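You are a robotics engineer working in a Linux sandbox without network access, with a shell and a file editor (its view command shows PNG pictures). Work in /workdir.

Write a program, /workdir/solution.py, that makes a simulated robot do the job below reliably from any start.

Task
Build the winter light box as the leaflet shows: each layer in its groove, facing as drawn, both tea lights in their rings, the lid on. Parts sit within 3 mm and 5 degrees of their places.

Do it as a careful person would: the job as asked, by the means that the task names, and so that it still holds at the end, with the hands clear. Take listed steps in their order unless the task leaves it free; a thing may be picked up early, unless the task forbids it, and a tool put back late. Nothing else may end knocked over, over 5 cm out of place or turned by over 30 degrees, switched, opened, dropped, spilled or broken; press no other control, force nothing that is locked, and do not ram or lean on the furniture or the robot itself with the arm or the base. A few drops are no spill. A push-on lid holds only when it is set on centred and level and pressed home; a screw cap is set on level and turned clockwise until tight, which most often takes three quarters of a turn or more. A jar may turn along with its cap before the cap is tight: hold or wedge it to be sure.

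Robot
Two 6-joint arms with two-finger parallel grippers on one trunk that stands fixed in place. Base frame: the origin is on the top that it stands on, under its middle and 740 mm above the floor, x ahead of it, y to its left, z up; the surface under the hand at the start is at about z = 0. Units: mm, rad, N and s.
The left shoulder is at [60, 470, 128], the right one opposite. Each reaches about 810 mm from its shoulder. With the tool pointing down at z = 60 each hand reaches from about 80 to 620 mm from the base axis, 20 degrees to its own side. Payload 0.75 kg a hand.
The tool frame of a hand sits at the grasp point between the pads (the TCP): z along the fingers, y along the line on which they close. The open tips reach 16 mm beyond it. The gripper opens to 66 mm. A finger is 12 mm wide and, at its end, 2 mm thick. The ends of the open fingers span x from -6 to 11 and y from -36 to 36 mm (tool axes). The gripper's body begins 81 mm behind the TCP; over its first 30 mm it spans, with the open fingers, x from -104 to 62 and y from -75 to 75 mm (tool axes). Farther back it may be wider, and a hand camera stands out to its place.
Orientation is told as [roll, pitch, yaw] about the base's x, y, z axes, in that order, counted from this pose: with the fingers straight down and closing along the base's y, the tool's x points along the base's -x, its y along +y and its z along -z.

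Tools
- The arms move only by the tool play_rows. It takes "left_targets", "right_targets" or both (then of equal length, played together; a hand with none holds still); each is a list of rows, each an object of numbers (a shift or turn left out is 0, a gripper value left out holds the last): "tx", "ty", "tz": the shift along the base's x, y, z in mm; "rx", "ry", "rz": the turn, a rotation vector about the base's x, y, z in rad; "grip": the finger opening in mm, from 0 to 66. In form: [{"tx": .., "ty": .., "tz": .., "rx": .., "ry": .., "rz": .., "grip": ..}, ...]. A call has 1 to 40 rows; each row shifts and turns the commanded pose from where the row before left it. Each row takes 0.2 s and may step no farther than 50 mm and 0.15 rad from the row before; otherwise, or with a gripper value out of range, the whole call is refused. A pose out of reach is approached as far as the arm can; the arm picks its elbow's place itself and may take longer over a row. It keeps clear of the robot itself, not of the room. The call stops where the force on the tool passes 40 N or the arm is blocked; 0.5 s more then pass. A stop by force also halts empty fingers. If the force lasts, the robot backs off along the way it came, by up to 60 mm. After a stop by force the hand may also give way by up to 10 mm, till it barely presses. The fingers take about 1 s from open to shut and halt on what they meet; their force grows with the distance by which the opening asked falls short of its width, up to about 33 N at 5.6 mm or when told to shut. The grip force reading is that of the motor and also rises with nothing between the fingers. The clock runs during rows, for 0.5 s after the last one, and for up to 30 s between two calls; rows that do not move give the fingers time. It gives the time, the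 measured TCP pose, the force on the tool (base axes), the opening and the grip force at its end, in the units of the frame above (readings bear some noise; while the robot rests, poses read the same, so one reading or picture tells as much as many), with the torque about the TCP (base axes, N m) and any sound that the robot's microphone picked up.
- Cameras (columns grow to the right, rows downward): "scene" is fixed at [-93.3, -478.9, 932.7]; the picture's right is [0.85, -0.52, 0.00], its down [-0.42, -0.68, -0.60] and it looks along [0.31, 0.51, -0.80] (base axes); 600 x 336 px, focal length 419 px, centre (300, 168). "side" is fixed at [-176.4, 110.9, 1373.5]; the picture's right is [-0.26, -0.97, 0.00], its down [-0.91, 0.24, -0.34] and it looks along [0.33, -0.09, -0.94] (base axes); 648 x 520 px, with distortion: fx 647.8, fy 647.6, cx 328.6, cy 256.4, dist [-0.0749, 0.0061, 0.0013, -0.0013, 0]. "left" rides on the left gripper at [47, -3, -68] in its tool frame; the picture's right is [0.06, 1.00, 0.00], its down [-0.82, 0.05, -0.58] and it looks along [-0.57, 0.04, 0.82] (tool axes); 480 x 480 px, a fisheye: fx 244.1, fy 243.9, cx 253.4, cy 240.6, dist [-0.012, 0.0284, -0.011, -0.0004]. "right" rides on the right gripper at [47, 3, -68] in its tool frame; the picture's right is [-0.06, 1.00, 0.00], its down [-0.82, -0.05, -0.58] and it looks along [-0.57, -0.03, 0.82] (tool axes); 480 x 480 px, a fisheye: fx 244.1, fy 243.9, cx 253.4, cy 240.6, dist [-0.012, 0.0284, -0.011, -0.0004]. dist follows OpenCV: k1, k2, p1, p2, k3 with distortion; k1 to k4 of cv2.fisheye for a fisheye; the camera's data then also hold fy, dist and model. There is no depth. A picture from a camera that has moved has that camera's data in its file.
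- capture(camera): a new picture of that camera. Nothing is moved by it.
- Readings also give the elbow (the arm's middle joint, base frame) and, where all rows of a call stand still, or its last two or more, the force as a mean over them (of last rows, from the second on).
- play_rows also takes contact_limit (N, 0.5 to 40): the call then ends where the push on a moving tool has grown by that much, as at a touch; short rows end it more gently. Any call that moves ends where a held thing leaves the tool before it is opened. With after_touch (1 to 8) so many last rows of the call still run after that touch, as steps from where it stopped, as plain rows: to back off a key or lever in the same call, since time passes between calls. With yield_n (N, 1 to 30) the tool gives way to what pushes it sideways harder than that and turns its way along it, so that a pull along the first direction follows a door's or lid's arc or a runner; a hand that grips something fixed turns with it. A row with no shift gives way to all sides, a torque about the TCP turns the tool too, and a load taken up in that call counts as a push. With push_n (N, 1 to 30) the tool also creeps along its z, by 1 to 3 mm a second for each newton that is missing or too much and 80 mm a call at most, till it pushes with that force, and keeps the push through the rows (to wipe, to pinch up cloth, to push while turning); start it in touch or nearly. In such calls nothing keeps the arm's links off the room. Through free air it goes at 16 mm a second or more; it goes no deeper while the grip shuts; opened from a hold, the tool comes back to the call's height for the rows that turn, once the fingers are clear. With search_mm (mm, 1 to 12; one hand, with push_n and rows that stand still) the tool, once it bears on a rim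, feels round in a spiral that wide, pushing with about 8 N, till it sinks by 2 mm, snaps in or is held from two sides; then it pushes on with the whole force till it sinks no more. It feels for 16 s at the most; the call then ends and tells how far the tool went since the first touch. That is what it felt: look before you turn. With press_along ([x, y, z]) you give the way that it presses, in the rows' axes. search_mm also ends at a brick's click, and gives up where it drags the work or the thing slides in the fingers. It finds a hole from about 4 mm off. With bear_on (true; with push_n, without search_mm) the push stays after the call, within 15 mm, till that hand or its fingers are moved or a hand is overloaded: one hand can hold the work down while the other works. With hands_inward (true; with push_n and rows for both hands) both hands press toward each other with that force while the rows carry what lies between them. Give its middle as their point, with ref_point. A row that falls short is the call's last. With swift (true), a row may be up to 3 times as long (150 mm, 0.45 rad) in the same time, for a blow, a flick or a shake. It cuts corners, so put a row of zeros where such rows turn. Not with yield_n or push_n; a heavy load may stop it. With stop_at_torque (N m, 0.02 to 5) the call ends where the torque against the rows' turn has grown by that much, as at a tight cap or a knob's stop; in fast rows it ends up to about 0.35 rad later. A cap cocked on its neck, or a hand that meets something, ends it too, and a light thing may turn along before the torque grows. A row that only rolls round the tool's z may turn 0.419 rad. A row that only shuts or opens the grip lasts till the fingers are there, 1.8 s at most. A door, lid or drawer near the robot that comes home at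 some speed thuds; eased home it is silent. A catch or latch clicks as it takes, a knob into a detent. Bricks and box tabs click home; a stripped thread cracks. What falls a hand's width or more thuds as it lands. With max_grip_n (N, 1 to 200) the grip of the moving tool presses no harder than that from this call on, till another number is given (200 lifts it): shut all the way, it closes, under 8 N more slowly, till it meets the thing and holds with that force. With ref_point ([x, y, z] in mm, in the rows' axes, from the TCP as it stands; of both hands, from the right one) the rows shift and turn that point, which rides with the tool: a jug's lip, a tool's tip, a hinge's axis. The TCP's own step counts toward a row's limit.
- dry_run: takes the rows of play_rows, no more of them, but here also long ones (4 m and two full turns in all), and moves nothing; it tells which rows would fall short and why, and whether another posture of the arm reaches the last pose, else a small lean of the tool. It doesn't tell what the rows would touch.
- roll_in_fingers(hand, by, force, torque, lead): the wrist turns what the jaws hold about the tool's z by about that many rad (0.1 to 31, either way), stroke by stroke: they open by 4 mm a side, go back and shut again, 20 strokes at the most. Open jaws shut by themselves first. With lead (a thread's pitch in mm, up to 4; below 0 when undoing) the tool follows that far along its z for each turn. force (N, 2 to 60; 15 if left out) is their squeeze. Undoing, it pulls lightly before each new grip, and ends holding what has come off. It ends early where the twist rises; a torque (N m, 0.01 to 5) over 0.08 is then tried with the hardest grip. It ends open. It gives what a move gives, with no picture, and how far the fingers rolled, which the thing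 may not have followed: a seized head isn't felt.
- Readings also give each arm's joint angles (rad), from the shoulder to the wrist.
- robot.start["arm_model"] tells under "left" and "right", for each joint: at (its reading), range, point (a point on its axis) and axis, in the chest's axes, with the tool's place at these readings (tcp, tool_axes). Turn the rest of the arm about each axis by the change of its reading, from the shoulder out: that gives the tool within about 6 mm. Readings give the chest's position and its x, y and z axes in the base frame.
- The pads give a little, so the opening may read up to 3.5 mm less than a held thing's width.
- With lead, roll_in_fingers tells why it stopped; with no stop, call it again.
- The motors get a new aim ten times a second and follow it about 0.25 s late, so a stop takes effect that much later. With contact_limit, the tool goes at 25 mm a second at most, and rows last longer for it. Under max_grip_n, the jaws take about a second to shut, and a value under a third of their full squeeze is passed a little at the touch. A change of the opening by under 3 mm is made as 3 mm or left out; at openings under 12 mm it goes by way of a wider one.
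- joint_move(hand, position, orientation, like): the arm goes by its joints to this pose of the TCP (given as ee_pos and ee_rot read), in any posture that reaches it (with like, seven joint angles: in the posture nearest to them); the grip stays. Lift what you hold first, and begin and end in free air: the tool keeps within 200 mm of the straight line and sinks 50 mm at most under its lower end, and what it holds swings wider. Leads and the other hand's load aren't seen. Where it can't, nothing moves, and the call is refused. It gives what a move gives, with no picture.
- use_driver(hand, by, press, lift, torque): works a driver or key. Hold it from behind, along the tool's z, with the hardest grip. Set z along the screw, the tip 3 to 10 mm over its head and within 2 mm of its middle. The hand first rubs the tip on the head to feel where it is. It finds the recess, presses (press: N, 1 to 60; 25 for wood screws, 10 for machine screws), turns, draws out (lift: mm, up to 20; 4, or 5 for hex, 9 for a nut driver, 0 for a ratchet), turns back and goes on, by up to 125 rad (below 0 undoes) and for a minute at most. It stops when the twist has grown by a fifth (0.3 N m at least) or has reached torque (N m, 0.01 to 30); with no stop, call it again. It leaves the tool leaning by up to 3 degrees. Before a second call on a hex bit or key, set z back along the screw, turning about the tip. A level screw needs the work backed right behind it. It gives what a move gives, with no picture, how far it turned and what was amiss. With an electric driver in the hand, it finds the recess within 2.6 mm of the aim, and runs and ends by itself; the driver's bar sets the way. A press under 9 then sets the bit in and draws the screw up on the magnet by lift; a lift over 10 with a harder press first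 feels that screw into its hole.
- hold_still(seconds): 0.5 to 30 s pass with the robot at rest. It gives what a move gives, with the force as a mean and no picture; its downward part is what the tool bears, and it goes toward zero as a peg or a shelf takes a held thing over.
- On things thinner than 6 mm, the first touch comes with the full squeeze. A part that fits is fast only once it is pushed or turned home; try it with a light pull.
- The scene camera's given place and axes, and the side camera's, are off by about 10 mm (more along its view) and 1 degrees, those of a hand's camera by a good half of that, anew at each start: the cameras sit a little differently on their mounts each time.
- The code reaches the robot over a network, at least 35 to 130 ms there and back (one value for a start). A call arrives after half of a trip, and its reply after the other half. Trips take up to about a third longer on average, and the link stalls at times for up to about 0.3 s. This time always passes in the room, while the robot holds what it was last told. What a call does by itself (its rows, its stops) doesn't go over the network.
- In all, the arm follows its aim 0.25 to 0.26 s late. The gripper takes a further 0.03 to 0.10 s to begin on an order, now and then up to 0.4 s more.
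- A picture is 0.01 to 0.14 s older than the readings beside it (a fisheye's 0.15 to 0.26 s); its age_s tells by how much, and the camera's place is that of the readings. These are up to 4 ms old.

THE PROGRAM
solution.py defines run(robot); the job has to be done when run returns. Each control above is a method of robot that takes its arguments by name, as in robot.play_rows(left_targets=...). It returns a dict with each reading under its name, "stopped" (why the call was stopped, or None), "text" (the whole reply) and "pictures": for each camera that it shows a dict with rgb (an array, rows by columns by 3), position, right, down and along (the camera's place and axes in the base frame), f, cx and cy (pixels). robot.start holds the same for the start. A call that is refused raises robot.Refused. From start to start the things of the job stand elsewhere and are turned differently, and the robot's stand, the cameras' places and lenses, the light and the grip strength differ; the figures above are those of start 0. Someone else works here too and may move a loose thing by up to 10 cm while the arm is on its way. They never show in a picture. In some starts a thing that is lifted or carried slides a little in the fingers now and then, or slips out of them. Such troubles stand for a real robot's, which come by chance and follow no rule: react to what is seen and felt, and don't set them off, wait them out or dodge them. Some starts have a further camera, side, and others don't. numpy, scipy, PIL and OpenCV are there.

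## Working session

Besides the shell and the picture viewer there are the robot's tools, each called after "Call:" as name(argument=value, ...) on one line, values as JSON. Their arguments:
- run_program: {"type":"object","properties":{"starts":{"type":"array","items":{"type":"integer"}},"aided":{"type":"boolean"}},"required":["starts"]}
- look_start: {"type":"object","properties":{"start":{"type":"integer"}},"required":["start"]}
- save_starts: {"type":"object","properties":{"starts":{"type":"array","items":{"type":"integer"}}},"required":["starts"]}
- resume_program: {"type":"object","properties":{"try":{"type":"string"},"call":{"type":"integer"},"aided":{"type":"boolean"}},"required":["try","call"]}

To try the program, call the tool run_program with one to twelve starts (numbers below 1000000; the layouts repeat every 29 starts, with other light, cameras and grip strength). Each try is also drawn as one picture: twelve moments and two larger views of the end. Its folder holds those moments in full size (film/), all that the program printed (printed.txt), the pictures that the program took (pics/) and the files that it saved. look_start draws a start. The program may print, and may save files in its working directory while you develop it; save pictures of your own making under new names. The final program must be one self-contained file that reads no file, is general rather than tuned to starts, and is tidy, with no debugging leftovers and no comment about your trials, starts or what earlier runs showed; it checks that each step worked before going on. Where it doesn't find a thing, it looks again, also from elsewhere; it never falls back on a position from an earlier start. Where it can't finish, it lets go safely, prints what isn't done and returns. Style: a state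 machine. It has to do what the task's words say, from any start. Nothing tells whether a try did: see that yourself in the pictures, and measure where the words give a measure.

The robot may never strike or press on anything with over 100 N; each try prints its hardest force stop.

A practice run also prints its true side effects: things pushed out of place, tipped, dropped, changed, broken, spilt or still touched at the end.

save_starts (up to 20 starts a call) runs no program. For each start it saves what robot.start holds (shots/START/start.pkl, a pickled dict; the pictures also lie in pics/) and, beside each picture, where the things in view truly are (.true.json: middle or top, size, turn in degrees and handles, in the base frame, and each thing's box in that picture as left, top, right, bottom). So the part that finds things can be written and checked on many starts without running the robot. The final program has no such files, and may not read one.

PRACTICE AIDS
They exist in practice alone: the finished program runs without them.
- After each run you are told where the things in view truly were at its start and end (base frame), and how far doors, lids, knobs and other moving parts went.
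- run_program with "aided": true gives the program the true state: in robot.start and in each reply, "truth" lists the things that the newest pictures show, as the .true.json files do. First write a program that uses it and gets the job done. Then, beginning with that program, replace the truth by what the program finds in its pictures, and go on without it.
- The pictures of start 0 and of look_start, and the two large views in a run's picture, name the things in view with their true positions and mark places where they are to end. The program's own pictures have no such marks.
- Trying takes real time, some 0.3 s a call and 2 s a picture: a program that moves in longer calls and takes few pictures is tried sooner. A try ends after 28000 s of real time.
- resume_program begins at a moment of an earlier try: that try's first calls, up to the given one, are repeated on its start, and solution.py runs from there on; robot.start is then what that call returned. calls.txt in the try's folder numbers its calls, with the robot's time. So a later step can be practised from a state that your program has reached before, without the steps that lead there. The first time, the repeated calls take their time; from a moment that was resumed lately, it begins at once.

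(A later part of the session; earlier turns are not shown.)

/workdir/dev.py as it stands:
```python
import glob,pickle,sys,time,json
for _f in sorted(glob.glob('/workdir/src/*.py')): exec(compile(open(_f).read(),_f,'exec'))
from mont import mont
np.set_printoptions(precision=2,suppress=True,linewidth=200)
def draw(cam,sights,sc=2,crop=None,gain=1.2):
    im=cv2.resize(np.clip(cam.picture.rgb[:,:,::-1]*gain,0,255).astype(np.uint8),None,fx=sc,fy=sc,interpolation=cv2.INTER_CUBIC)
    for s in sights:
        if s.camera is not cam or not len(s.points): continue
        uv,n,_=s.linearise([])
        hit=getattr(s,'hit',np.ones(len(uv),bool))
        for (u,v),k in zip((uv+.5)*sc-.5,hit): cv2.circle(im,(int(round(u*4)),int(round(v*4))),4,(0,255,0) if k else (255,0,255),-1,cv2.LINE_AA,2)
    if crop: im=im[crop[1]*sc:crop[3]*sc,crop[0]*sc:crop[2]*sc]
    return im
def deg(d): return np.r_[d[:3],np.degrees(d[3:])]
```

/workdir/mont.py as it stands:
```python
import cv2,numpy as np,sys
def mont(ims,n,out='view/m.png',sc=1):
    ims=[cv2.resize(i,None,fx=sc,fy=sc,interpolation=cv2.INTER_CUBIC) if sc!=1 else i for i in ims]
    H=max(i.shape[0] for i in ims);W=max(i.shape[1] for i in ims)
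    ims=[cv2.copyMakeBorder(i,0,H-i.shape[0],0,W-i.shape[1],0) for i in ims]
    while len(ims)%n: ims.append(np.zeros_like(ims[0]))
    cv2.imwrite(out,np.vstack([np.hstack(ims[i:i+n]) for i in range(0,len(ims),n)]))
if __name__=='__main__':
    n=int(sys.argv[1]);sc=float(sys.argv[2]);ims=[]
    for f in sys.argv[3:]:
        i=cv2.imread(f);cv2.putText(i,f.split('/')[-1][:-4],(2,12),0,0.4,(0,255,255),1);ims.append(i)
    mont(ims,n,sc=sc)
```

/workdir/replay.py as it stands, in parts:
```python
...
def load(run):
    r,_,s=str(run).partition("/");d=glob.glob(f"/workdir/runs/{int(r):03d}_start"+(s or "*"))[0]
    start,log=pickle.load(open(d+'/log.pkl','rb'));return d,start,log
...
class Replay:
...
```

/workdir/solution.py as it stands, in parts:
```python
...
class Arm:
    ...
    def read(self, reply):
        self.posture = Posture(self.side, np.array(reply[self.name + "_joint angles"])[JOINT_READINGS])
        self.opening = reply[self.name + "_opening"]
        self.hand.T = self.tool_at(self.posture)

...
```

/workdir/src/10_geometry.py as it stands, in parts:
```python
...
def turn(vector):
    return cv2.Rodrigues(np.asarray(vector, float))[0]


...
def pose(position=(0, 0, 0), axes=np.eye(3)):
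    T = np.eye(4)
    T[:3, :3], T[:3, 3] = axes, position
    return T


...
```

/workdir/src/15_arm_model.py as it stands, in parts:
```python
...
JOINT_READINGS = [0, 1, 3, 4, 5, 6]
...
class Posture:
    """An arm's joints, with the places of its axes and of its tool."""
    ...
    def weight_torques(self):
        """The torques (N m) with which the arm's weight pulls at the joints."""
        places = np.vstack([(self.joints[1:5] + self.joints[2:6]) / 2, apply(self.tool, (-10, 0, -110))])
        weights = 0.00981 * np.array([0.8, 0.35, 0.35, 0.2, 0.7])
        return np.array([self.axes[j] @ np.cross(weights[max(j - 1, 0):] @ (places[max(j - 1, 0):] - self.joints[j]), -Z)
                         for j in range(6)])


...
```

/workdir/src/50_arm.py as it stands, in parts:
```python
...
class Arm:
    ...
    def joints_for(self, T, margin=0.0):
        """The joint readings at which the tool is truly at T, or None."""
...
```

View /workdir/view/m.png

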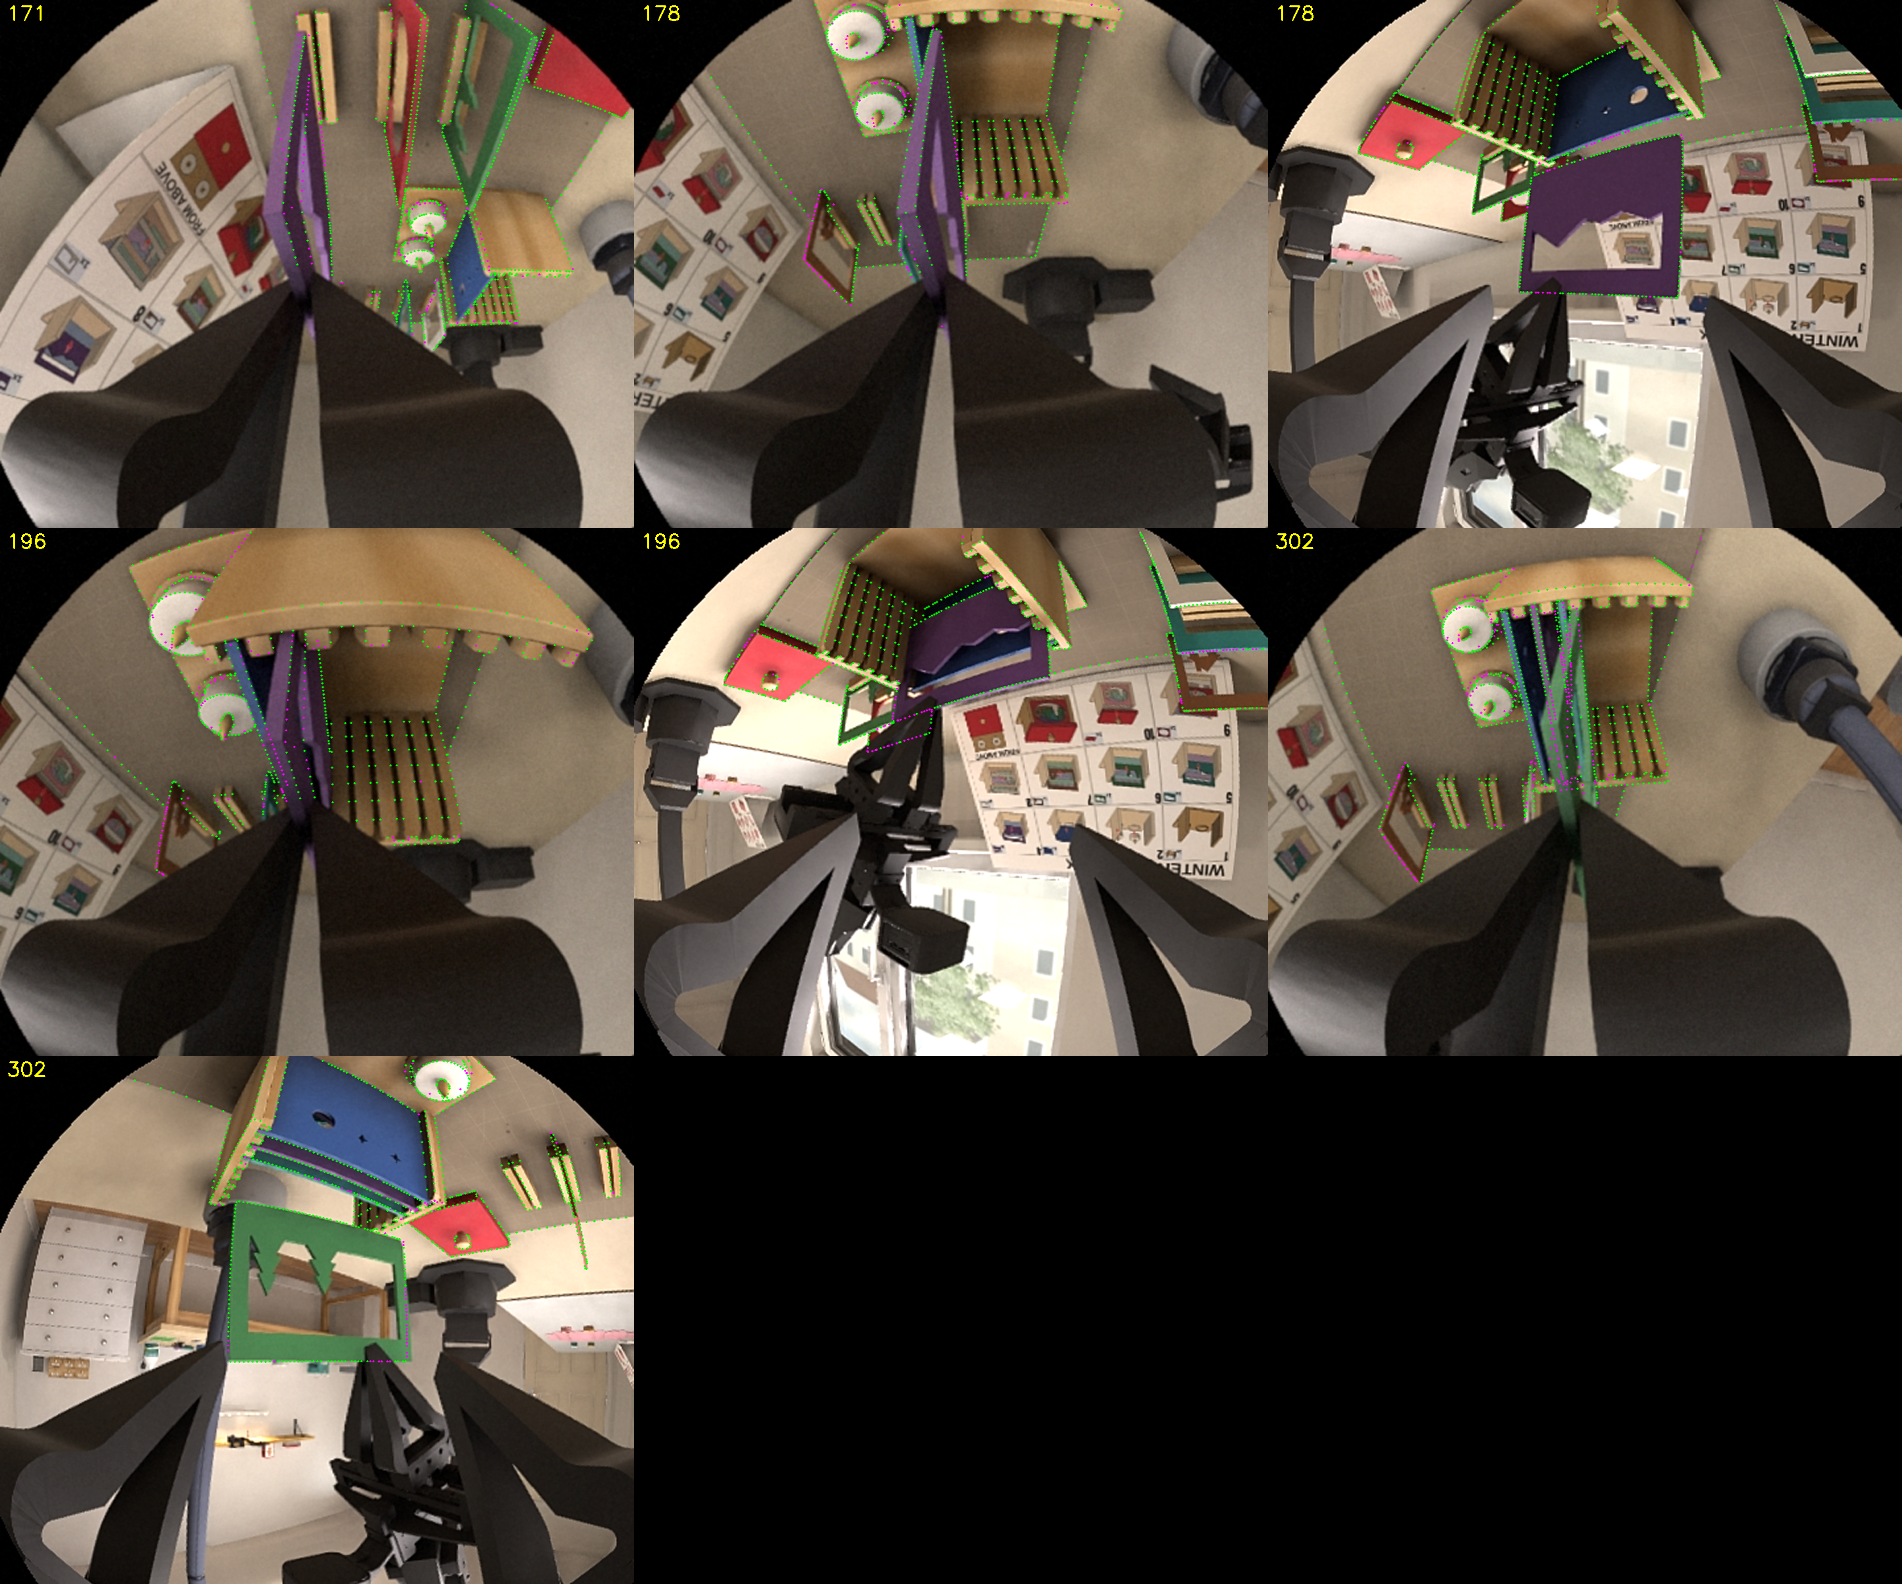

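```bash
cd /workdir && cat > t1.py <<'E'
from replay import *
import math
for run in ['9/0']:
    d,start,log=load(run)
    G={'__name__':'sol','print':lambda *a,**k:None};f=d+'/solution.py'
    exec(compile(open(f).read(),f,'exec'),G)
    def hook(sc,n,part):
        if part is not None and 'layer' in part.name and part.parent in [a.hand for a in sc.arms]:
            T=part.T; nrm=T[:3,0]*np.sign(T[1,0]); 
            off=nrm@(T[:3,3]-G['PINCH'])
            pin=G['apply'](G['inverse'](T),G['PINCH'])
            print(n,part.name,'plane offset %.2f'%off,'normal x,z deg',np.degrees(nrm[[0,2]]).round(2),'pinch',pin.round(1),'tilt %.1f'%math.degrees(math.atan2(T[0,2],-T[2,2])))
    G['HOOK'][0]=hook
    try: G['run'](Replay(start,log))
    except End: pass
E
python t1.py
```

```text
117 blue layer plane offset 0.07 normal x,z deg [-0.04  0.05] pinch [-0.1 25.  44.3] tilt -26.0
124 blue layer plane offset 0.12 normal x,z deg [-0.01  0.02] pinch [-0.1 25.3 44.7] tilt -26.3
127 blue layer plane offset 0.11 normal x,z deg [-0.01  0.01] pinch [-0.1 25.2 44.6] tilt -26.2
130 blue layer plane offset 0.11 normal x,z deg [-0.02  0.06] pinch [-0.1 25.2 44.7] tilt -26.3
133 blue layer plane offset 0.12 normal x,z deg [-0.01  0.06] pinch [-0.1 25.2 44.7] tilt -26.2
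136 blue layer plane offset 0.12 normal x,z deg [-0.02  0.05] pinch [-0.1 25.2 44.6] tilt -26.2
139 blue layer plane offset 0.12 normal x,z deg [-0.04 -0.02] pinch [-0.1 25.2 44.7] tilt -26.3
142 blue layer plane offset 0.12 normal x,z deg [0.02 0.04] pinch [-0.1 25.2 44.8] tilt -26.4
145 blue layer plane offset 0.11 normal x,z deg [-0.02  0.16] pinch [-0.1 25.2 44.7] tilt -26.3
148 blue layer plane offset 0.10 normal x,z deg [-0.02 -0.05] pinch [-0.1 25.  44.5] tilt -26.2
151 blue layer plane offset 0.10 normal x,z deg [ 0.1 -0.1] pinch [-0.1 25.1 44.3] tilt -26.2
154 blue layer plane offset 0.05 normal x,z deg [-0.05 -0.1 ] pinch [-0.1 24.6 43.9] tilt -26.4
171 purple layer plane offset 2.16 normal x,z deg [-0.46  0.45] pinch [  2.2 -24.3  42.8] tilt -31.7
178 purple layer plane offset -0.18 normal x,z deg [ 0.09 -0.85] pinch [ -0.2 -24.3  43.6] tilt -33.7
181 purple layer plane offset -0.26 normal x,z deg [ 0.01 -0.84] pinch [ -0.3 -24.4  43.6] tilt -33.7
184 purple layer plane offset -0.21 normal x,z deg [ 0.04 -0.82] pinch [ -0.2 -24.3  43.6] tilt -33.7
187 purple layer plane offset -0.25 normal x,z deg [-0.03 -0.89] pinch [ -0.3 -24.3  43.8] tilt -33.8
190 purple layer plane offset -0.23 normal x,z deg [-0.03 -0.89] pinch [ -0.2 -24.3  43.7] tilt -33.8
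193 purple layer plane offset -0.38 normal x,z deg [-0.36 -0.7 ] pinch [ -0.4 -24.3  44. ] tilt -34.3
196 purple layer plane offset 2.73 normal x,z deg [0.5  0.92] pinch [  2.7 -25.4  43.1] tilt -34.2
199 purple layer plane offset 2.76 normal x,z deg [0.58 1.31] pinch [  2.8 -25.7  43. ] tilt -33.9
202 purple layer plane offset 2.91 normal x,z deg [1.94 1.78] pinch [  2.9 -26.3  43.6] tilt -33.8
205 purple layer plane offset 0.16 normal x,z deg [1.49 0.57] pinch [  0.2 -24.9  43.4] tilt -33.2
208 purple layer plane offset -0.16 normal x,z deg [ 0.71 -0.25] pinch [ -0.2 -24.7  43.6] tilt -33.4
228 teal layer plane offset -0.25 normal x,z deg [-0.11 -0.22] pinch [ 0.3 26.4 43.7] tilt -36.9
234 teal layer plane offset 0.14 normal x,z deg [ 0.11 -0.11] pinch [-0.1 29.4 47. ] tilt -38.8
237 teal layer plane offset 0.10 normal x,z deg [ 0.05 -0.13] pinch [-0.1 29.5 46.8] tilt -38.8
240 teal layer plane offset 0.22 normal x,z deg [ 0.13 -0.1 ] pinch [-0.2 29.5 47.7] tilt -38.7
243 teal layer plane offset 0.19 normal x,z deg [0.18 0.04] pinch [-0.2 29.3 47.2] tilt -38.7
246 teal layer plane offset 0.17 normal x,z deg [0.12 0.03] pinch [-0.2 29.7 47. ] tilt -39.1
249 teal layer plane offset 0.15 normal x,z deg [ 0.09 -0.02] pinch [-0.1 29.4 46.9] tilt -39.1
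252 teal layer plane offset 0.16 normal x,z deg [-0.03 -0.2 ] pinch [-0.2 29.6 46.9] tilt -38.8
255 teal layer plane offset 0.17 normal x,z deg [ 0.03 -0.24] pinch [-0.2 29.6 46.9] tilt -38.7
258 teal layer plane offset 0.21 normal x,z deg [0.24 0.23] pinch [-0.2 29.5 46.9] tilt -39.0
261 teal layer plane offset 0.28 normal x,z deg [0.29 0.14] pinch [-0.3 29.8 47.3] tilt -39.1
264 teal layer plane offset 2.37 normal x,z deg [-0.93  0.99] pinch [-2.4 30.2 46.6] tilt -40.1
267 teal layer plane offset 2.28 normal x,z deg [-1.26  1.03] pinch [-2.3 29.8 46.6] tilt -39.9
270 teal layer plane offset 2.25 normal x,z deg [-1.13  1.03] pinch [-2.3 30.4 47.1] tilt -40.4
273 teal layer plane offset 5.54 normal x,z deg [-2.09  3.48] pinch [-5.5 31.6 44.9] tilt -42.3
276 teal layer plane offset 7.73 normal x,z deg [-1.59  4.61] pinch [-7.7 31.9 43.2] tilt -44.0
279 teal layer plane offset 8.10 normal x,z deg [-0.04  4.08] pinch [-8.1 32.5 43.2] tilt -45.1
296 green layer plane offset 4.53 normal x,z deg [0.4  2.61] pinch [  4.5 -29.3  41.9] tilt -20.0
302 green layer plane offset 5.31 normal x,z deg [1.59 3.99] pinch [  5.3 -26.7  41.4] tilt -20.3
305 green layer plane offset 4.90 normal x,z deg [1.21 3.02] pinch [  4.9 -26.8  41.9] tilt -20.5
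308 green layer plane offset 5.32 normal x,z deg [1.78 2.88] pinch [  5.3 -26.5  42.3] tilt -20.5
311 green layer plane offset 5.24 normal x,z deg [1.66 2.83] pinch [  5.2 -26.1  42.5] tilt -20.2
314 green layer plane offset 5.42 normal x,z deg [1.96 2.76] pinch [  5.4 -26.2  42.5] tilt -20.3
317 green layer plane offset 5.68 normal x,z deg [2.45 3.85] pinch [  5.7 -26.6  41.9] tilt -20.4
320 green layer plane offset 5.02 normal x,z deg [1.31 2.9 ] pinch [  5.  -26.3  42.4] tilt -20.3
323 green layer plane offset 5.68 normal x,z deg [2.27 2.81] pinch [  5.7 -26.3  42.5] tilt -20.4
326 green layer plane offset 6.79 normal x,z deg [2.31 3.36] pinch [  6.8 -26.4  42.5] tilt -20.7
329 green layer plane offset 5.94 normal x,z deg [2.41 2.75] pinch [  5.9 -25.8  43.2] tilt -19.9
332 green layer plane offset 5.36 normal x,z deg [2.13 3.19] pinch [  5.4 -26.6  44. ] tilt -20.7
335 green layer plane offset 5.00 normal x,z deg [2.22 4.46] pinch [  5.  -26.7  44.2] tilt -20.9
338 green layer plane offset 4.30 normal x,z deg [2.39 2.16] pinch [  4.3 -26.5  42.7] tilt -22.4
341 green layer plane offset 4.29 normal x,z deg [1.98 4.55] pinch [  4.3 -26.2  43.1] tilt -21.4
344 green layer plane offset -0.05 normal x,z deg [0.49 3.81] pinch [ -0.1 -25.2  41.5] tilt -21.3
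347 green layer plane offset -2.80 normal x,z deg [-2.26  2.57] pinch [ -2.8 -23.2  47.5] tilt -18.7
350 green layer plane offset -3.21 normal x,z deg [-3.23  2.42] pinch [ -3.2 -22.6  48.5] tilt -17.9
353 green layer plane offset -3.32 normal x,z deg [-3.13  2.36] pinch [ -3.3 -22.4  49.2] tilt -17.4
```

```bash
cd /workdir && cat > t2.py <<'E'
from dev import *
from replay import load
rows=[]
for run in ['9/0','9/2','9/5']:
    d,start,log=load(run)
    M=pickle.load(open(d+'/moves.pkl','rb'))
    for n,arm,pace,q0,qt,q1,s0,s1,held in M:
        if pace<5 and run=='9/0' and n<260:
            print(n,arm[0],'want',np.round((qt-q0)*1000,1),'err',np.round((q1-qt)*1000,1),'s0',s0.round(1))
E
python t2.py
```

```text
22 l want [ -2.6  55.   15.8   3.1 -60.7  -1.8] err [ 2.6 -7.   7.2 -3.1 -7.3  4.8] s0 [1.  1.  0.4 0.2 0.3 1. ]
33 l want [  9.1  19.5  22.7  -6.9 -41.7  13.9] err [-6.1  1.5  0.3  2.9  3.7 -6.9] s0 [-1.  1.  1.  1. -1.  1.]
36 l want [  2.4  -1.7   9.5  -2.  -13.    5.3] err [ 1.6  1.7  4.5  1.  -4.  -2.3] s0 [ 1.   0.9  1.  -1.  -1.   1. ]
39 l want [ -1.2   0.8 -10.6   2.1  12.4   0.1] err [ 1.2 -0.8  1.6  0.9 -4.4  1.9] s0 [ 0.8 -1.   0.5 -1.   0.5  1. ]
42 l want [-1.5  1.8 -3.4 -1.8  5.5 -0.8] err [ 1.5  0.2  1.4  1.8 -1.5 -1.2] s0 [-1.   1.  -1.   1.   1.   0.5]
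45 l want [-1.6 -0.9  0.5 -0.6 -0.6 -2.1] err [-0.4  0.9 -3.5 -2.4  5.6  0.1] s0 [-1.   1.  -1.  -1.   1.  -0.9]
48 l want [ 0.  -2.4  5.3  1.5 -9.1  1.2] err [-0.   0.4 -5.3 -3.5  7.1  0.8] s0 [-1.  -1.   0.6 -0.2 -1.  -1. ]
51 l want [ 1.  -3.1  7.6  0.8 -9.9  1. ] err [-1.   3.1 -0.6  1.2 -4.1  1. ] s0 [-0.9 -1.   1.   1.  -1.   1. ]
54 l want [ 0.7 -1.2 -1.4 -0.2  8.8 -1.5] err [ 1.3 -1.8  1.4 -1.8 -6.8  1.5] s0 [ 1.  -1.   1.   0.8  0.6  0.9]
57 l want [ -0.4   9.5   8.4   1.4 -16.2  -3.9] err [ 0.4 -2.5  1.6  0.6  0.2  1.9] s0 [ 0.9 -0.9 -1.   0.8  1.  -1. ]
61 l want [ -0.  -19.6 -18.4  -0.   38.    0.1] err [ 0.  -0.4  6.4 -1.  -4.  -0.1] s0 [-0.1  1.   0.9  1.  -1.  -1. ]
75 l want [  1.7  45.4   5.1 -15.7 -38.6  23. ] err [-1.7  1.6  6.9 -1.3 -1.4 -5. ] s0 [-1.   0.9  0.1 -1.   1.   1. ]
76 l want [ 1.7 -1.6 -6.9  1.3  1.4  5. ] err [-1.7  1.6  3.9  3.7  3.6  0. ] s0 [ 1.   0.9 -0.  -0.8 -0.8  1. ]
77 l want [ 1.7 -1.6 -3.9 -3.7 -3.6 -0. ] err [ 3.3 -2.4 -0.1  3.7  0.6  4. ] s0 [ 1.  -1.  -1.  -0.4 -0.4  1. ]
78 l want [-3.3  2.4  0.1 -3.7 -0.6 -4. ] err [ 3.3 -2.4 -0.1 -1.3 -3.4  4. ] s0 [ 0.4 -0.8 -1.  -1.  -1.  -0.6]
90 l want [  2.2  -0.1  53.3   4.  -67.3 -21.5] err [-0.2  4.1  5.7  3.  -4.7  2.5] s0 [ 1.   1.   1.  -0.8 -1.  -1. ]
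93 l want [ 0.8  0.4 -5.  -1.1  5.7 -3.8] err [ 1.2 -0.4  1.  -3.9 -3.7 -0.2] s0 [ 1.   0.4  0.3 -0.   0.9 -1. ]
96 l want [ -0.6   5.4  11.9   3.4 -17.   -3.7] err [ 0.6  1.6 -5.9 -1.4  5.   1.7] s0 [ 0.9  1.  -1.   0.5  1.  -1. ]
100 l want [ -0.2 -14.2 -22.2  -1.   35.9   6.7] err [ 0.2  2.2  3.2  3.  -2.9 -7.7] s0 [-0.6  0.9  1.   1.  -1.  -1. ]
111 l want [ 26.6  33.2   1.1 -19.6 -33.7  36.7] err [  0.4  -0.2  12.9   8.6  -8.3 -13.7] s0 [ 1.   1.  -0.2 -1.   0.1 -0.5]
112 l want [ -0.4   0.2 -12.9  -8.6   8.3  13.7] err [ 0.4  1.8 12.9  1.6 -1.3  0.3] s0 [ 1.   1.  -0.8 -1.   1.   1. ]
113 l want [ -0.4  -1.8 -12.9  -1.6   1.3  -0.3] err [ 0.4  1.8  0.9 -6.4 -1.3  4.3] s0 [ 0.   0.9 -1.  -1.   1.   1. ]
114 l want [-0.4 -1.8 -0.9  6.4  1.3 -4.3] err [ 0.4 -1.2 -3.1 -6.4 -0.3  9.3] s0 [-0.9 -1.  -1.   1.   1.  -1. ]
125 l want [ -1.4   8.4  27.7  11.5 -29.8 -24.7] err [ -2.6   0.6   0.3  14.5  -2.2 -15.3] s0 [-1.   1.   1.   1.   0.7 -1. ]
128 l want [  2.1   2.    3.5 -13.7  -1.6  14.1] err [-2.1 -2.   0.5 -5.3 -1.4 -0.1] s0 [-0.6  1.   1.  -1.  -0.3  1. ]
131 l want [ 1.4  0.2  0.8  4.9  1.2 -0.2] err [0.6 1.8 1.2 0.1 5.8 0.2] s0 [ 1.   1.   1.   1.  -0.7  1. ]
134 l want [ 0.8 -1.3 -1.7 -0.1 -4.9 -0.2] err [-0.8  1.3 -0.3  4.1 -0.1 -4.8] s0 [ 1.   0.9  1.   1.  -1.   0.4]
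137 l want [ -1.   -0.   28.7   2.2 -26.   -6. ] err [ -1.    0.    2.3   5.8  -6.  -10. ] s0 [ 1.  -1.  -1.  -0.9 -1.   1. ]
140 l want [ -0.8   6.6  22.4   3.9 -25.1  -5.2] err [ 0.8 -1.6 -1.4  0.1  1.1  0.2] s0 [-1.  -1.   0.8 -1.   1.   1. ]
143 l want [ 25.7  62.  -35.9 -58.9  23.5  51.3] err [-0.7 -1.   4.9 -2.1 -4.5  4.7] s0 [-1.  1.  1.  1. -1. -1.]
146 l want [  1.8  28.3  65.8  16.9 -88.9 -29.5] err [ 0.2 -0.3 -1.8  7.1 -0.1 -2.5] s0 [ 1.   1.  -1.  -0.4  1.  -0.9]
149 l want [ -0.5  32.7  51.4  19.9 -77.5 -31.9] err [ 0.5  2.3 -5.4 -1.9  7.5  0.9] s0 [ 1.   1.   1.  -1.  -1.  -0.2]
152 l want [  1.4   6.8  17.4   7.7 -26.6 -10. ] err [-0.4  0.2 -0.4 -2.7  0.6  8. ] s0 [-0.4  0.8  1.   1.  -1.  -1. ]
156 l want [  0.1 -18.3 -26.4 -13.8  42.6  19.1] err [  1.9   3.3  -3.6 -12.2   1.4   8.9] s0 [ 1.  1.  1.  1. -1. -1.]
168 r want [  7.1  17.9  16.3   6.6 -34.9 -18.1] err [ 0.9  2.1 -0.3 -2.6  1.9 -2.9] s0 [ 1.   0.8  0.5 -1.  -0.3  1. ]
179 r want [ 11.4 -18.7  44.9  -9.9 -57.3  13.8] err [ 1.6  2.7 -2.9  3.9  1.3 -9.8] s0 [-0.1  1.   1.   1.   1.  -1. ]
182 r want [  0.5   3.5  39.7  10.  -38.8 -11.1] err [-0.5 -1.5  0.3  1.   0.8  4.1] s0 [ 0.8 -1.   1.  -1.  -1.   1. ]
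185 r want [ -1.8   3.4  27.9  10.5 -28.1 -20.2] err [ 1.8 -0.4  2.1 -3.5 -5.9  4.2] s0 [ 1.  1.  1.  1. -1. -1.]
188 r want [ -1.9   5.4  23.8  15.2 -27.7 -22.4] err [ 1.9 -1.4  2.2 -3.2 -3.3  3.4] s0 [-1.   1.   0.8  1.   1.  -1. ]
191 r want [ 17.9  62.  -52.2 -61.8  46.5  56.2] err [ -2.9   0.    7.2   9.8  -8.5 -16.2] s0 [-1.   1.   0.8  1.   0.2 -1. ]
194 r want [ -0.4  24.6  68.1  36.4 -92.3 -46.5] err [ 0.4  2.4 -2.1 -0.4 -1.7  6.5] s0 [ 1.  1. -1. -1.  1.  1.]
197 r want [-21.2  11.9 -16.   47.7  31.9 -45.3] err [ 4.2  0.1 -1.  -6.7  3.1  7.3] s0 [ 0.   0.8  1.   1.  -0.6 -1. ]
200 r want [ -9.4  33.   46.2  57.2 -65.5 -72. ] err [ 2.4 -5.  -1.2 -0.2 -0.5  0. ] s0 [-1.   1.  -1.   1.  -0.1 -1. ]
203 r want [-11.   17.7   0.3  21.3   6.2 -12.2] err [  2.   -0.7  -0.3   6.7   0.8 -13.8] s0 [-1.  1.  1.  1. -1. -1.]
206 r want [ 14.6  -0.6  -1.8 -53.2  -7.   54.6] err [ -3.6   0.6  -1.2   6.2   3.  -14.6] s0 [-1.  1.  1. -1.  1.  1.]
210 r want [  0.2 -18.  -24.6 -20.2  39.1  26.2] err [ -0.2   8.    5.6  10.2   2.9 -14.2] s0 [ 1.  -0.5 -1.  -1.  -1.   1. ]
222 l want [  8.   21.2  26.7  17.3 -40.  -33.9] err [-3.   6.8  0.3  6.7 -0.  -6.1] s0 [ 1.  -0.1  1.  -1.  -1.   1. ]
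223 l want [ 3.  -6.8 -0.3 -6.7  0.   6.1] err [ 6.   6.8  0.3 -5.3 -0.   2.9] s0 [ 1. -0.  1. -1. -1.  1.]
224 l want [-6.  -6.8 -0.3  5.3  0.  -2.9] err [ 6.  -0.2  0.3 -3.3 -2.   4.9] s0 [-0.3 -1.   0.2  1.  -0.9  0. ]
225 l want [-6.   0.2 -0.3  3.3  2.  -4.9] err [ 1.  -0.2 -1.7 -2.3  1.   2.9] s0 [-1.  -1.  -0.6  1.  -0.3 -1. ]
235 l want [ -7.9 -25.8  22.2  25.5 -17.8 -25.9] err [ 1.9  6.8 -3.2  2.5  4.8 -1.1] s0 [ 0.8  1.   0.6 -1.   1.   1. ]
238 l want [ -3.1   2.6  40.2  23.7 -44.7 -33. ] err [-1.9 -2.6  1.8  0.3 -2.3 -0. ] s0 [-1.  -1.   1.   0.2 -1.  -0.9]
241 l want [  1.1   6.2  22.5   9.7 -23.2 -16.3] err [-1.1 -6.2  5.5  3.3 -7.8  2.3] s0 [-0.8  1.   0.9  1.  -0.3 -1. ]
244 l want [ 2.2  6.7 -6.2 -4.5  8.3 -1.4] err [-0.2  2.3  4.2  4.5 -3.3 -3.6] s0 [ 1.   1.   0.4 -0.2  1.  -1. ]
247 l want [-0.4 -3.7  2.4  7.8 -2.7 -7.6] err [ 0.4  3.7  2.6 -6.8 -4.3  5.6] s0 [ 1.   0.8 -1.  -1.   1.   0.3]
250 l want [-1.  -3.4 -3.4  5.6  4.6 -4.5] err [ -1.    1.4  -3.6   5.4   7.4 -10.5] s0 [-0.  -1.   0.8  1.   0.7 -1. ]
253 l want [-0.4 -1.5 -0.7 -8.4  0.8 15. ] err [  0.4  -1.5  -0.3  10.4  -0.8 -15. ] s0 [-1.  -1.  -0.6 -1.  -1.   1. ]
256 l want [  0.1  11.5  22.6  10.2 -26.3 -11.2] err [-0.1 -3.5 -0.6 -7.2 -1.7 11.2] s0 [-1.  -0.9 -1.  -1.   1.   1. ]
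259 l want [ 27.5  60.1 -29.8 -81.2  10.2  68.6] err [-2.5  2.9 -1.2  4.2  2.8 -2.6] s0 [-0.7  1.   1.   1.  -0.6 -1. ]
```

```bash
cd /workdir && cat > t3.py <<'E'
from dev import *
from replay import load
def series(run):
    d,start,log=load(run)
    out={}
    for arm,side in (('left',1),('right',-1)):
        q=np.array(start[arm+'_joint angles'])[JOINT_READINGS]
        C=Posture(side,q).tool; L=[]
        for i,(n,kw,o) in enumerate(log):
            if n=='play_rows' and arm+'_targets' in kw:
                qs=[]
                for r in kw[arm+'_targets']:
                    C=pose(C[:3,3]+[r.get(k,0) for k in ('tx','ty','tz')],turn([r.get(k,0) for k in ('rx','ry','rz')])@C[:3,:3])
                    qs.append(joints_for(side,C))
                qr=np.array(o[arm+'_joint angles'])[JOINT_READINGS]
                if o['stopped'] or 'out of reach' in o['text']: break
                if any(q is None for q in qs): break
                L.append((i+1,np.array(qs),qr,Posture(side,qr).weight_torques(),o[arm+'_opening']))
        out[arm]=L
    return out
if __name__=='__main__':
  S=series('9/0')
  for arm in ('left',):
    prev=None
    for n,qs,qr,w,op in S[arm]:
        if prev is not None and 100<n<260: print(n,'dcmd',np.round((qs[-1]-prev[0])*1000,0),'dq',np.round((qr-prev[1])*1000,0),'e',np.round((qr-qs[-1])*1000,0),'w',w.round(1)[1:5],'q5 %.2f'%qr[4])
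        prev=(qs[-1],qr)
E
python t3.py
```

```text
101 dcmd [ -0. -25. -60.  -1.  84.  17.] dq [  0. -24. -66.  -2.  87.  20.] e [  7.  18.  33.  -7. -14.   1.] w [ 8.5  3.8 -0.1 -0. ] q5 1.51
102 dcmd [0. 0. 0. 0. 0. 0.] dq [ 0. -2. -4.  0.  2.  0.] e [  7.  16.  29.  -7. -12.   1.] w [ 8.5  3.8 -0.1 -0. ] q5 1.51
106 dcmd [0. 0. 0. 0. 0. 0.] dq [-2. -4. -3. -5. -2.  4.] e [  5.  12.  26. -12. -14.   5.] w [ 8.5  3.8 -0.1 -0. ] q5 1.51
107 dcmd [ -635.  -870.  1190.   313.  -562. -2430.] dq [ -646.  -869.  1159.   335.  -522. -2445.] e [ -5.  14.  -6.  10.  26. -10.] w [ 3.9  3.7 -0.3  0.1] q5 0.99
109 dcmd [ 21.  23.  66.  26. -99. -44.] dq [  7.   7.  66.  30. -97. -46.] e [-20.  -2.  -6.  14.  28. -12.] w [ 3.8  3.6 -0.3  0.1] q5 0.89
111 dcmd [ 27.  35.   8. -20. -35.  41.] dq [ 27.  33.  14. -11. -42.  23.] e [-19.  -4.   0.  23.  21. -30.] w [ 3.9  3.5 -0.3  0.1] q5 0.85
112 dcmd [ -4.  -0. -14.  -9.   9.  14.] dq [ 0.  2.  0. -7.  7. 14.] e [-15.  -2.  14.  25.  20. -30.] w [ 3.9  3.5 -0.3  0.1] q5 0.86
113 dcmd [ -4. -15. -13.  -2.   1.  -1.] dq [  0.   0. -12.  -8.   0.   4.] e [-11.  13.  15.  19.  19. -24.] w [ 4.   3.5 -0.3  0.1] q5 0.86
114 dcmd [-1. -2. -1.  6.  1. -4.] dq [ 0. -3. -4.  0.  1.  5.] e [-10.  12.  12.  12.  18. -15.] w [ 4.   3.6 -0.3  0.1] q5 0.86
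115 dcmd [0. 0. 0. 0. 0. 0.] dq [ 0.  0.  0.  0.  2. -4.] e [-10.  12.  12.  12.  20. -19.] w [ 4.   3.6 -0.3  0.1] q5 0.86
116 dcmd [  -2. -123. -273. -106.  355.  201.] dq [   0. -119. -274. -105.  353.  204.] e [ -9.  16.  11.  13.  19. -16.] w [ 3.7  4.  -0.3  0.2] q5 1.22
118 dcmd [ 622.  218. -388. -161.  -62.  658.] dq [ 619.  202. -387. -164.  -72.  662.] e [-11.  -1.  12.  11.   9. -12.] w [ 5.1  4.2 -0.2  0.4] q5 1.14
119 dcmd [  -8.    6.  176.   39. -158.  -63.] dq [   2.    2.  167.   35. -162.  -51.] e [-1. -5.  4.  6.  5. -0.] w [ 5.1  4.2 -0.2  0.4] q5 0.98
125 dcmd [ -1.   9.  27.  11. -33. -24.] dq [ -4.   9.  28.  26. -32. -40.] e [ -4.  -4.   4.  21.   6. -16.] w [ 5.2  4.2 -0.2  0.4] q5 0.95
128 dcmd [  8.   2.   3. -14.  -3.  14.] dq [  0.   0.   4. -19.  -3.  14.] e [-12.  -6.   5.  16.   6. -16.] w [ 5.2  4.2 -0.2  0.4] q5 0.95
131 dcmd [ 1.  0.  1.  5.  5. -2.] dq [2. 2. 2. 5. 7. 0.] e [-12.  -5.   6.  16.   8. -15.] w [ 5.2  4.2 -0.2  0.3] q5 0.95
134 dcmd [  1. -17. -15.  -1.  -5.  -1.] dq [ 0.  0. -2.  4. -5. -5.] e [-12.  13.  19.  21.   8. -19.] w [ 5.2  4.2 -0.2  0.3] q5 0.95
137 dcmd [ -9.   1.  43.   6. -26.  -9.] dq [ -2.   0.  31.   8. -32. -16.] e [ -5.  12.   8.  23.   2. -25.] w [ 5.2  4.2 -0.2  0.3] q5 0.92
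140 dcmd [ -1.  23.  23.   8. -29.  -9.] dq [  0.   5.  21.   4. -24.  -5.] e [ -4.  -6.   5.  20.   7. -22.] w [ 5.2  4.2 -0.2  0.3] q5 0.89
143 dcmd [ 33.  62. -51. -62.  29.  55.] dq [ 25.  61. -31. -61.  19.  56.] e [-13.  -8.  26.  21.  -3. -20.] w [ 5.5  4.1 -0.2  0.3] q5 0.91
146 dcmd [  2.  29.  79.  18. -93. -27.] dq [  2.  28.  64.  24. -89. -32.] e [-12.  -9.  11.  27.   1. -25.] w [ 5.5  4.  -0.2  0.3] q5 0.82
149 dcmd [ -6.  33.  50.  22. -78. -30.] dq [  0.  35.  46.  18. -70. -31.] e [ -6.  -7.   6.  23.   9. -26.] w [ 5.6  3.9 -0.2  0.3] q5 0.75
152 dcmd [  7.   9.  17.   7. -27.  -9.] dq [  1.   7.  17.   5. -26.  -2.] e [-12.  -9.   6.  21.  10. -19.] w [ 5.6  3.9 -0.2  0.3] q5 0.73
155 dcmd [0. 0. 0. 0. 0. 0.] dq [ 0.  1.  2.  7. -2. -7.] e [-12.  -8.   8.  28.   8. -26.] w [ 5.6  3.8 -0.2  0.3] q5 0.72
156 dcmd [  0. -37. -39. -17.  47.  21.] dq [  2. -15. -30. -26.  44.  28.] e [-10.  14.  17.  19.   5. -19.] w [ 5.6  3.9 -0.2  0.3] q5 0.77
157 dcmd [  1. -25. -48. -20.  68.  28.] dq [  0. -26. -43. -18.  63.  28.] e [-11.  13.  22.  21.  -0. -19.] w [ 5.6  4.  -0.2  0.3] q5 0.83
158 dcmd [0. 0. 0. 0. 0. 0.] dq [ 0. -2. -4. -3.  7.  0.] e [-11.  11.  18.  18.   7. -19.] w [ 5.6  4.  -0.2  0.3] q5 0.84
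161 dcmd [-934. -480.   62. -246.  846.  763.] dq [-923. -487.   40. -257.  838.  773.] e [ 0.  4. -4.  7. -1. -9.] w [ 2.5  3.9 -0.   0.1] q5 1.68
174 dcmd [0. 0. 0. 0. 0. 0.] dq [-4. -5.  6.  0.  0.  2.] e [-4. -1.  2.  7. -1. -7.] w [ 2.5  3.9 -0.   0.1] q5 1.68
175 dcmd [1586.  126.   90. -909. -587. 1156.] dq [1592.  117.   95. -920. -583. 1166.] e [ 2. -9.  6. -4.  3.  2.] w [3.5 4.2 0.5 0.2] q5 1.09
176 dcmd [   0.   32.  143.  -89. -106.  158.] dq [   4.   29.  144.  -90. -103.  157.] e [  6. -12.   7.  -5.   6.   2.] w [3.5 4.  0.5 0.1] q5 0.99
216 dcmd [0. 0. 0. 0. 0. 0.] dq [ 1.  5.  5.  0. -2.  2.] e [ 7. -7. 12. -5.  4.  4.] w [3.5 4.  0.5 0.1] q5 0.99
217 dcmd [-1362.  -127.   113.  1634.   109. -2882.] dq [-1372.  -111.    98.  1642.   126. -2887.] e [-3.  9. -3.  3. 21. -1.] w [ 2.8  3.9 -0.4  0.1] q5 1.11
218 dcmd [  -5.   75.  133.   81. -151. -158.] dq [ -12.   54.  136.   82. -144. -162.] e [-10. -12.   1.   4.  29.  -5.] w [ 2.9  3.7 -0.4  0. ] q5 0.97
220 dcmd [ 13.  48.  44.  35. -71. -61.] dq [  2.  54.  43.  44. -71. -74.] e [-21.  -6.  -0.  13.  28. -18.] w [ 3.   3.5 -0.4 -0. ] q5 0.90
222 dcmd [  8.  29.  26.  23. -40. -38.] dq [  5.  28.  27.  24. -40. -40.] e [-24.  -7.   1.  14.  29. -20.] w [ 3.1  3.4 -0.4 -0. ] q5 0.86
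223 dcmd [  3. -12.  -5.  -7.   0.   7.] dq [  9.   0.   0. -12.   0.   9.] e [-18.   6.   6.  10.  29. -17.] w [ 3.1  3.4 -0.4 -0. ] q5 0.86
224 dcmd [-9. -7. -5.  5. -0. -5.] dq [ 0. -7.  0.  2. -2.  2.] e [ -9.   6.  11.   6.  27. -11.] w [ 3.   3.4 -0.4 -0. ] q5 0.86
225 dcmd [-6.  3. -3.  3.  5. -5.] dq [-5.  0. -2.  1.  3. -2.] e [-8.  2. 12.  4. 25. -7.] w [ 3.   3.4 -0.4 -0. ] q5 0.86
226 dcmd [0. 0. 0. 0. 0. 0.] dq [ 0.  0. -2.  0.  0.  0.] e [-8.  2. 10.  4. 25. -7.] w [ 3.   3.4 -0.4 -0. ] q5 0.86
227 dcmd [  -0. -161. -269. -171.  333.  318.] dq [  -4. -154. -274. -167.  330.  318.] e [-12.  10.   5.   8.  22.  -8.] w [ 2.7  4.  -0.4  0.1] q5 1.19
229 dcmd [ 707.  246. -367. -257. -298.  779.] dq [ 707.  232. -356. -246. -312.  768.] e [-12.  -5.  16.  20.   8. -18.] w [ 4.4  4.3 -0.2  0.4] q5 0.88
230 dcmd [   2.   24.  160.   69. -152.  -97.] dq [   4.   21.  152.   73. -155. -103.] e [-11.  -8.   8.  24.   5. -25.] w [ 4.5  4.3 -0.2  0.4] q5 0.72
235 dcmd [-15. -41.  26.  29. -23. -29.] dq [ -6. -19.  19.  28. -13. -27.] e [ -2.  14.   1.  23.  15. -22.] w [ 4.4  4.3 -0.2  0.4] q5 0.71
238 dcmd [ -3.  18.  40.  25. -45. -32.] dq [ -5.   0.  42.  24. -47. -33.] e [ -4.  -4.   3.  23.  13. -24.] w [ 4.3  4.2 -0.2  0.4] q5 0.66
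241 dcmd [  8.   7.  23.   9. -25. -15.] dq [  0.   0.  28.  13. -31. -14.] e [-12. -10.   8.  26.   7. -22.] w [ 4.3  4.2 -0.2  0.4] q5 0.63
244 dcmd [  2.   6. -16.  -6.   8.  -1.] dq [ 2.  9. -2.  0.  5. -5.] e [-12.  -8.  22.  32.   3. -26.] w [ 4.3  4.2 -0.2  0.4] q5 0.64
247 dcmd [ -4. -17.  17.  12.  -7. -10.] dq [ 0.  0.  5.  1. -7. -2.] e [ -8.   9.  10.  22.   4. -18.] w [ 4.3  4.2 -0.2  0.4] q5 0.63
250 dcmd [ -5.  -4. -16.   6.   5.  -5.] dq [ -2.  -2.  -7.  11.  12. -15.] e [ -5.  10.  19.  27.  10. -28.] w [ 4.3  4.2 -0.2  0.4] q5 0.64
253 dcmd [-0. -1. -3. -8.  5. 15.] dq [ 0. -3. -1.  2.  0.  0.] e [ -4.   9.  21.  38.   5. -43.] w [ 4.3  4.2 -0.2  0.4] q5 0.64
256 dcmd [  1.  26.  36.  13. -30. -14.] dq [  0.   8.  22.   3. -28.   0.] e [ -5.  -9.   7.  27.   8. -29.] w [ 4.3  4.2 -0.2  0.4] q5 0.61
259 dcmd [ 34.  60. -45. -85.  15.  72.] dq [ 25.  63. -31. -77.  13.  66.] e [-14.  -7.  21.  35.   6. -36.] w [ 4.7  4.1 -0.2  0.4] q5 0.63
```

```bash
cd /workdir && cat > t4.py <<'E'
from dev import *
from replay import load
d,start,log=load('9/0')
for arm in ('left',):
    prev=None
    for i,(n,kw,o) in enumerate(log):
        if arm+'_joint angles' not in o: print(i+1,n,'no reading');continue
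        q=np.array(o[arm+'_joint angles'])[JOINT_READINGS]
        if prev is not None and (15<i<60 or 105<i<140): print(i+1,n,list(kw)[0][:5] if n=='play_rows' else kw['camera'],len(kw.get(arm+'_targets',[])),o['time_s'],np.round((q-prev)*1000).astype(int),o[arm+'_ee_pos'])
        prev=q
E
python t4.py
```

```text
3 capture no reading
5 capture no reading
8 capture no reading
10 capture no reading
11 capture no reading
12 capture no reading
13 capture no reading
14 capture no reading
17 play_rows left_ 14 26.9 [ 190 -646  927   30 -302 -821] [122.0, 324.5, 183.3]
18 play_rows left_ 7 28.9 [   0  128  312    5 -440  -28] [122.5, 323.7, 73.3]
19 capture no reading
20 play_rows left_ 6 31.1 [   7   89   68    9 -155    4] [120.7, 322.5, 42.2]
21 capture no reading
22 play_rows left_ 7 33.6 [  0  48  23   0 -68   3] [121.3, 322.5, 29.1]
23 play_rows left_ 3 35.2 [-5  7 -2  5  1 -8] [121.2, 323.0, 28.5]
24 play_rows left_ 7 37.2 [   0 -134  -87   -3  224    7] [120.1, 324.1, 71.3]
25 capture no reading
26 play_rows left_ 17 42.0 [  -60   901 -1333    -9   410  -299] [276.3, 60.6, 170.9]
27 play_rows left_ 7 44.1 [  -3   92  228    7 -320  -31] [278.4, 59.7, 61.9]
28 play_rows right 0 45.5 [0 0 0 0 0 0] [278.4, 59.9, 61.6]
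29 play_rows right 0 51.3 [-2  2  2  0 -1  0] [278.6, 60.4, 60.2]
30 play_rows right 0 53.3 [ 0  0  2  0  0 -2] [278.6, 60.7, 59.9]
31 capture no reading
32 capture no reading
33 play_rows left_ 8 56.4 [  5  19  19  -4 -37   9] [276.3, 59.9, 46.3]
34 capture no reading
35 capture no reading
36 play_rows left_ 3 58.3 [  4   0  14  -1 -17   3] [275.3, 60.7, 42.2]
37 capture no reading
38 capture no reading
39 play_rows left_ 4 60.7 [ 0  0 -9  3  8  2] [275.1, 59.3, 44.4]
40 capture no reading
41 capture no reading
42 play_rows left_ 3 62.7 [ 0  2 -2  0  4 -2] [275.1, 59.5, 44.3]
43 capture no reading
44 capture no reading
45 play_rows left_ 3 64.7 [-2  0 -3 -3  5 -2] [276.1, 60.1, 45.1]
46 capture no reading
47 capture no reading
48 play_rows left_ 3 66.7 [ 0 -2  0 -2 -2  2] [276.6, 59.8, 45.4]
49 capture no reading
50 capture no reading
51 play_rows left_ 3 68.7 [  0   0   7   2 -14   2] [276.7, 58.9, 44.1]
52 capture no reading
53 capture no reading
54 play_rows left_ 3 70.8 [ 2 -3  0 -2  2  0] [276.2, 59.6, 45.0]
55 capture no reading
56 capture no reading
57 play_rows left_ 5 73.3 [  0   7  10   2 -16  -2] [275.5, 59.6, 39.5]
58 capture no reading
59 capture no reading
60 play_rows left_ 3 75.5 [0 0 0 1 0 0] [275.1, 59.8, 39.0]
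64 capture no reading
65 capture no reading
72 capture no reading
74 capture no reading
81 capture no reading
88 capture no reading
89 capture no reading
91 capture no reading
92 capture no reading
94 capture no reading
95 capture no reading
97 capture no reading
98 capture no reading
103 capture no reading
104 capture no reading
107 play_rows left_ 22 162.0 [ -646  -869  1159   335  -522 -2445] [327.2, 259.9, 140.7]
108 capture no reading
109 play_rows left_ 4 163.8 [  7   7  66  30 -97 -46] [326.4, 260.5, 121.2]
110 capture no reading
111 play_rows left_ 7 166.2 [ 27  33  14 -11 -42  23] [324.7, 256.6, 106.1]
112 play_rows left_ 4 167.6 [ 0  2  0 -7  7 14] [323.3, 257.4, 105.2]
113 play_rows left_ 5 169.2 [  0   0 -12  -8   0   4] [327.0, 256.9, 108.2]
114 play_rows left_ 3 170.4 [ 0 -3 -4  0  1  5] [328.0, 256.5, 110.3]
115 play_rows left_ 3 172.0 [ 0  0  0  0  2 -4] [328.0, 256.5, 110.6]
116 play_rows left_ 15 175.7 [   0 -119 -274 -105  353  204] [326.0, 255.4, 222.7]
117 capture no reading
118 play_rows left_ 13 179.6 [ 619  202 -387 -164  -72  662] [230.9, 61.2, 281.4]
119 play_rows left_ 5 181.2 [   2    2  167   35 -162  -51] [230.1, 61.2, 231.4]
120 play_rows right 0 182.8 [ 0  0  2  0 -2  0] [230.2, 61.3, 230.8]
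121 play_rows right 0 190.2 [ 0  2  2  0 -2 -1] [229.7, 61.1, 229.3]
122 play_rows right 0 192.4 [0 0 2 0 0 0] [229.6, 61.1, 229.0]
123 capture no reading
124 capture no reading
125 play_rows left_ 7 195.2 [ -4   7  22  26 -28 -39] [229.4, 60.0, 220.4]
126 capture no reading
127 capture no reading
128 play_rows left_ 4 197.5 [  0   0   4 -19  -3  14] [231.4, 61.1, 217.8]
129 capture no reading
130 capture no reading
131 play_rows left_ 3 199.6 [2 2 2 5 7 0] [229.7, 62.0, 216.1]
132 capture no reading
133 capture no reading
134 play_rows left_ 3 201.7 [ 0  0 -2  4 -5 -5] [229.9, 60.2, 217.9]
135 capture no reading
136 capture no reading
137 play_rows left_ 6 204.3 [ -2   0  31   8 -32 -16] [229.6, 61.5, 209.0]
138 capture no reading
139 capture no reading
140 play_rows left_ 6 207.0 [  0   5  21   4 -24  -5] [230.3, 62.1, 200.3]
141 capture no reading
142 capture no reading
144 capture no reading
145 capture no reading
147 capture no reading
148 capture no reading
150 capture no reading
151 capture no reading
153 capture no reading
154 capture no reading
159 capture no reading
160 capture no reading
165 capture no reading
167 capture no reading
171 capture no reading
177 capture no reading
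178 capture no reading
180 capture no reading
181 capture no reading
183 capture no reading
184 capture no reading
186 capture no reading
187 capture no reading
189 capture no reading
190 capture no reading
192 capture no reading
193 capture no reading
195 capture no reading
196 capture no reading
198 capture no reading
199 capture no reading
201 capture no reading
202 capture no reading
204 capture no reading
205 capture no reading
207 capture no reading
208 capture no reading
213 capture no reading
214 capture no reading
219 capture no reading
221 capture no reading
228 capture no reading
233 capture no reading
234 capture no reading
236 capture no reading
237 capture no reading
239 capture no reading
240 capture no reading
242 capture no reading
243 capture no reading
245 capture no reading
246 capture no reading
248 capture no reading
249 capture no reading
251 capture no reading
252 capture no reading
254 capture no reading
255 capture no reading
257 capture no reading
258 capture no reading
260 capture no reading
261 capture no reading
263 capture no reading
264 capture no reading
266 capture no reading
267 capture no reading
269 capture no reading
270 capture no reading
272 capture no reading
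273 capture no reading
275 capture no reading
276 capture no reading
278 capture no reading
279 capture no reading
284 capture no reading
285 capture no reading
290 capture no reading
292 capture no reading
296 capture no reading
301 capture no reading
302 capture no reading
304 capture no reading
305 capture no reading
307 capture no reading
308 capture no reading
310 capture no reading
311 capture no reading
313 capture no reading
314 capture no reading
316 capture no reading
317 capture no reading
319 capture no reading
320 capture no reading
322 capture no reading
323 capture no reading
325 capture no reading
326 capture no reading
328 capture no reading
329 capture no reading
331 capture no reading
332 capture no reading
334 capture no reading
335 capture no reading
337 capture no reading
338 capture no reading
340 capture no reading
341 capture no reading
343 capture no reading
344 capture no reading
346 capture no reading
347 capture no reading
349 capture no reading
350 capture no reading
352 capture no reading
353 capture no reading
358 capture no reading
359 capture no reading
```

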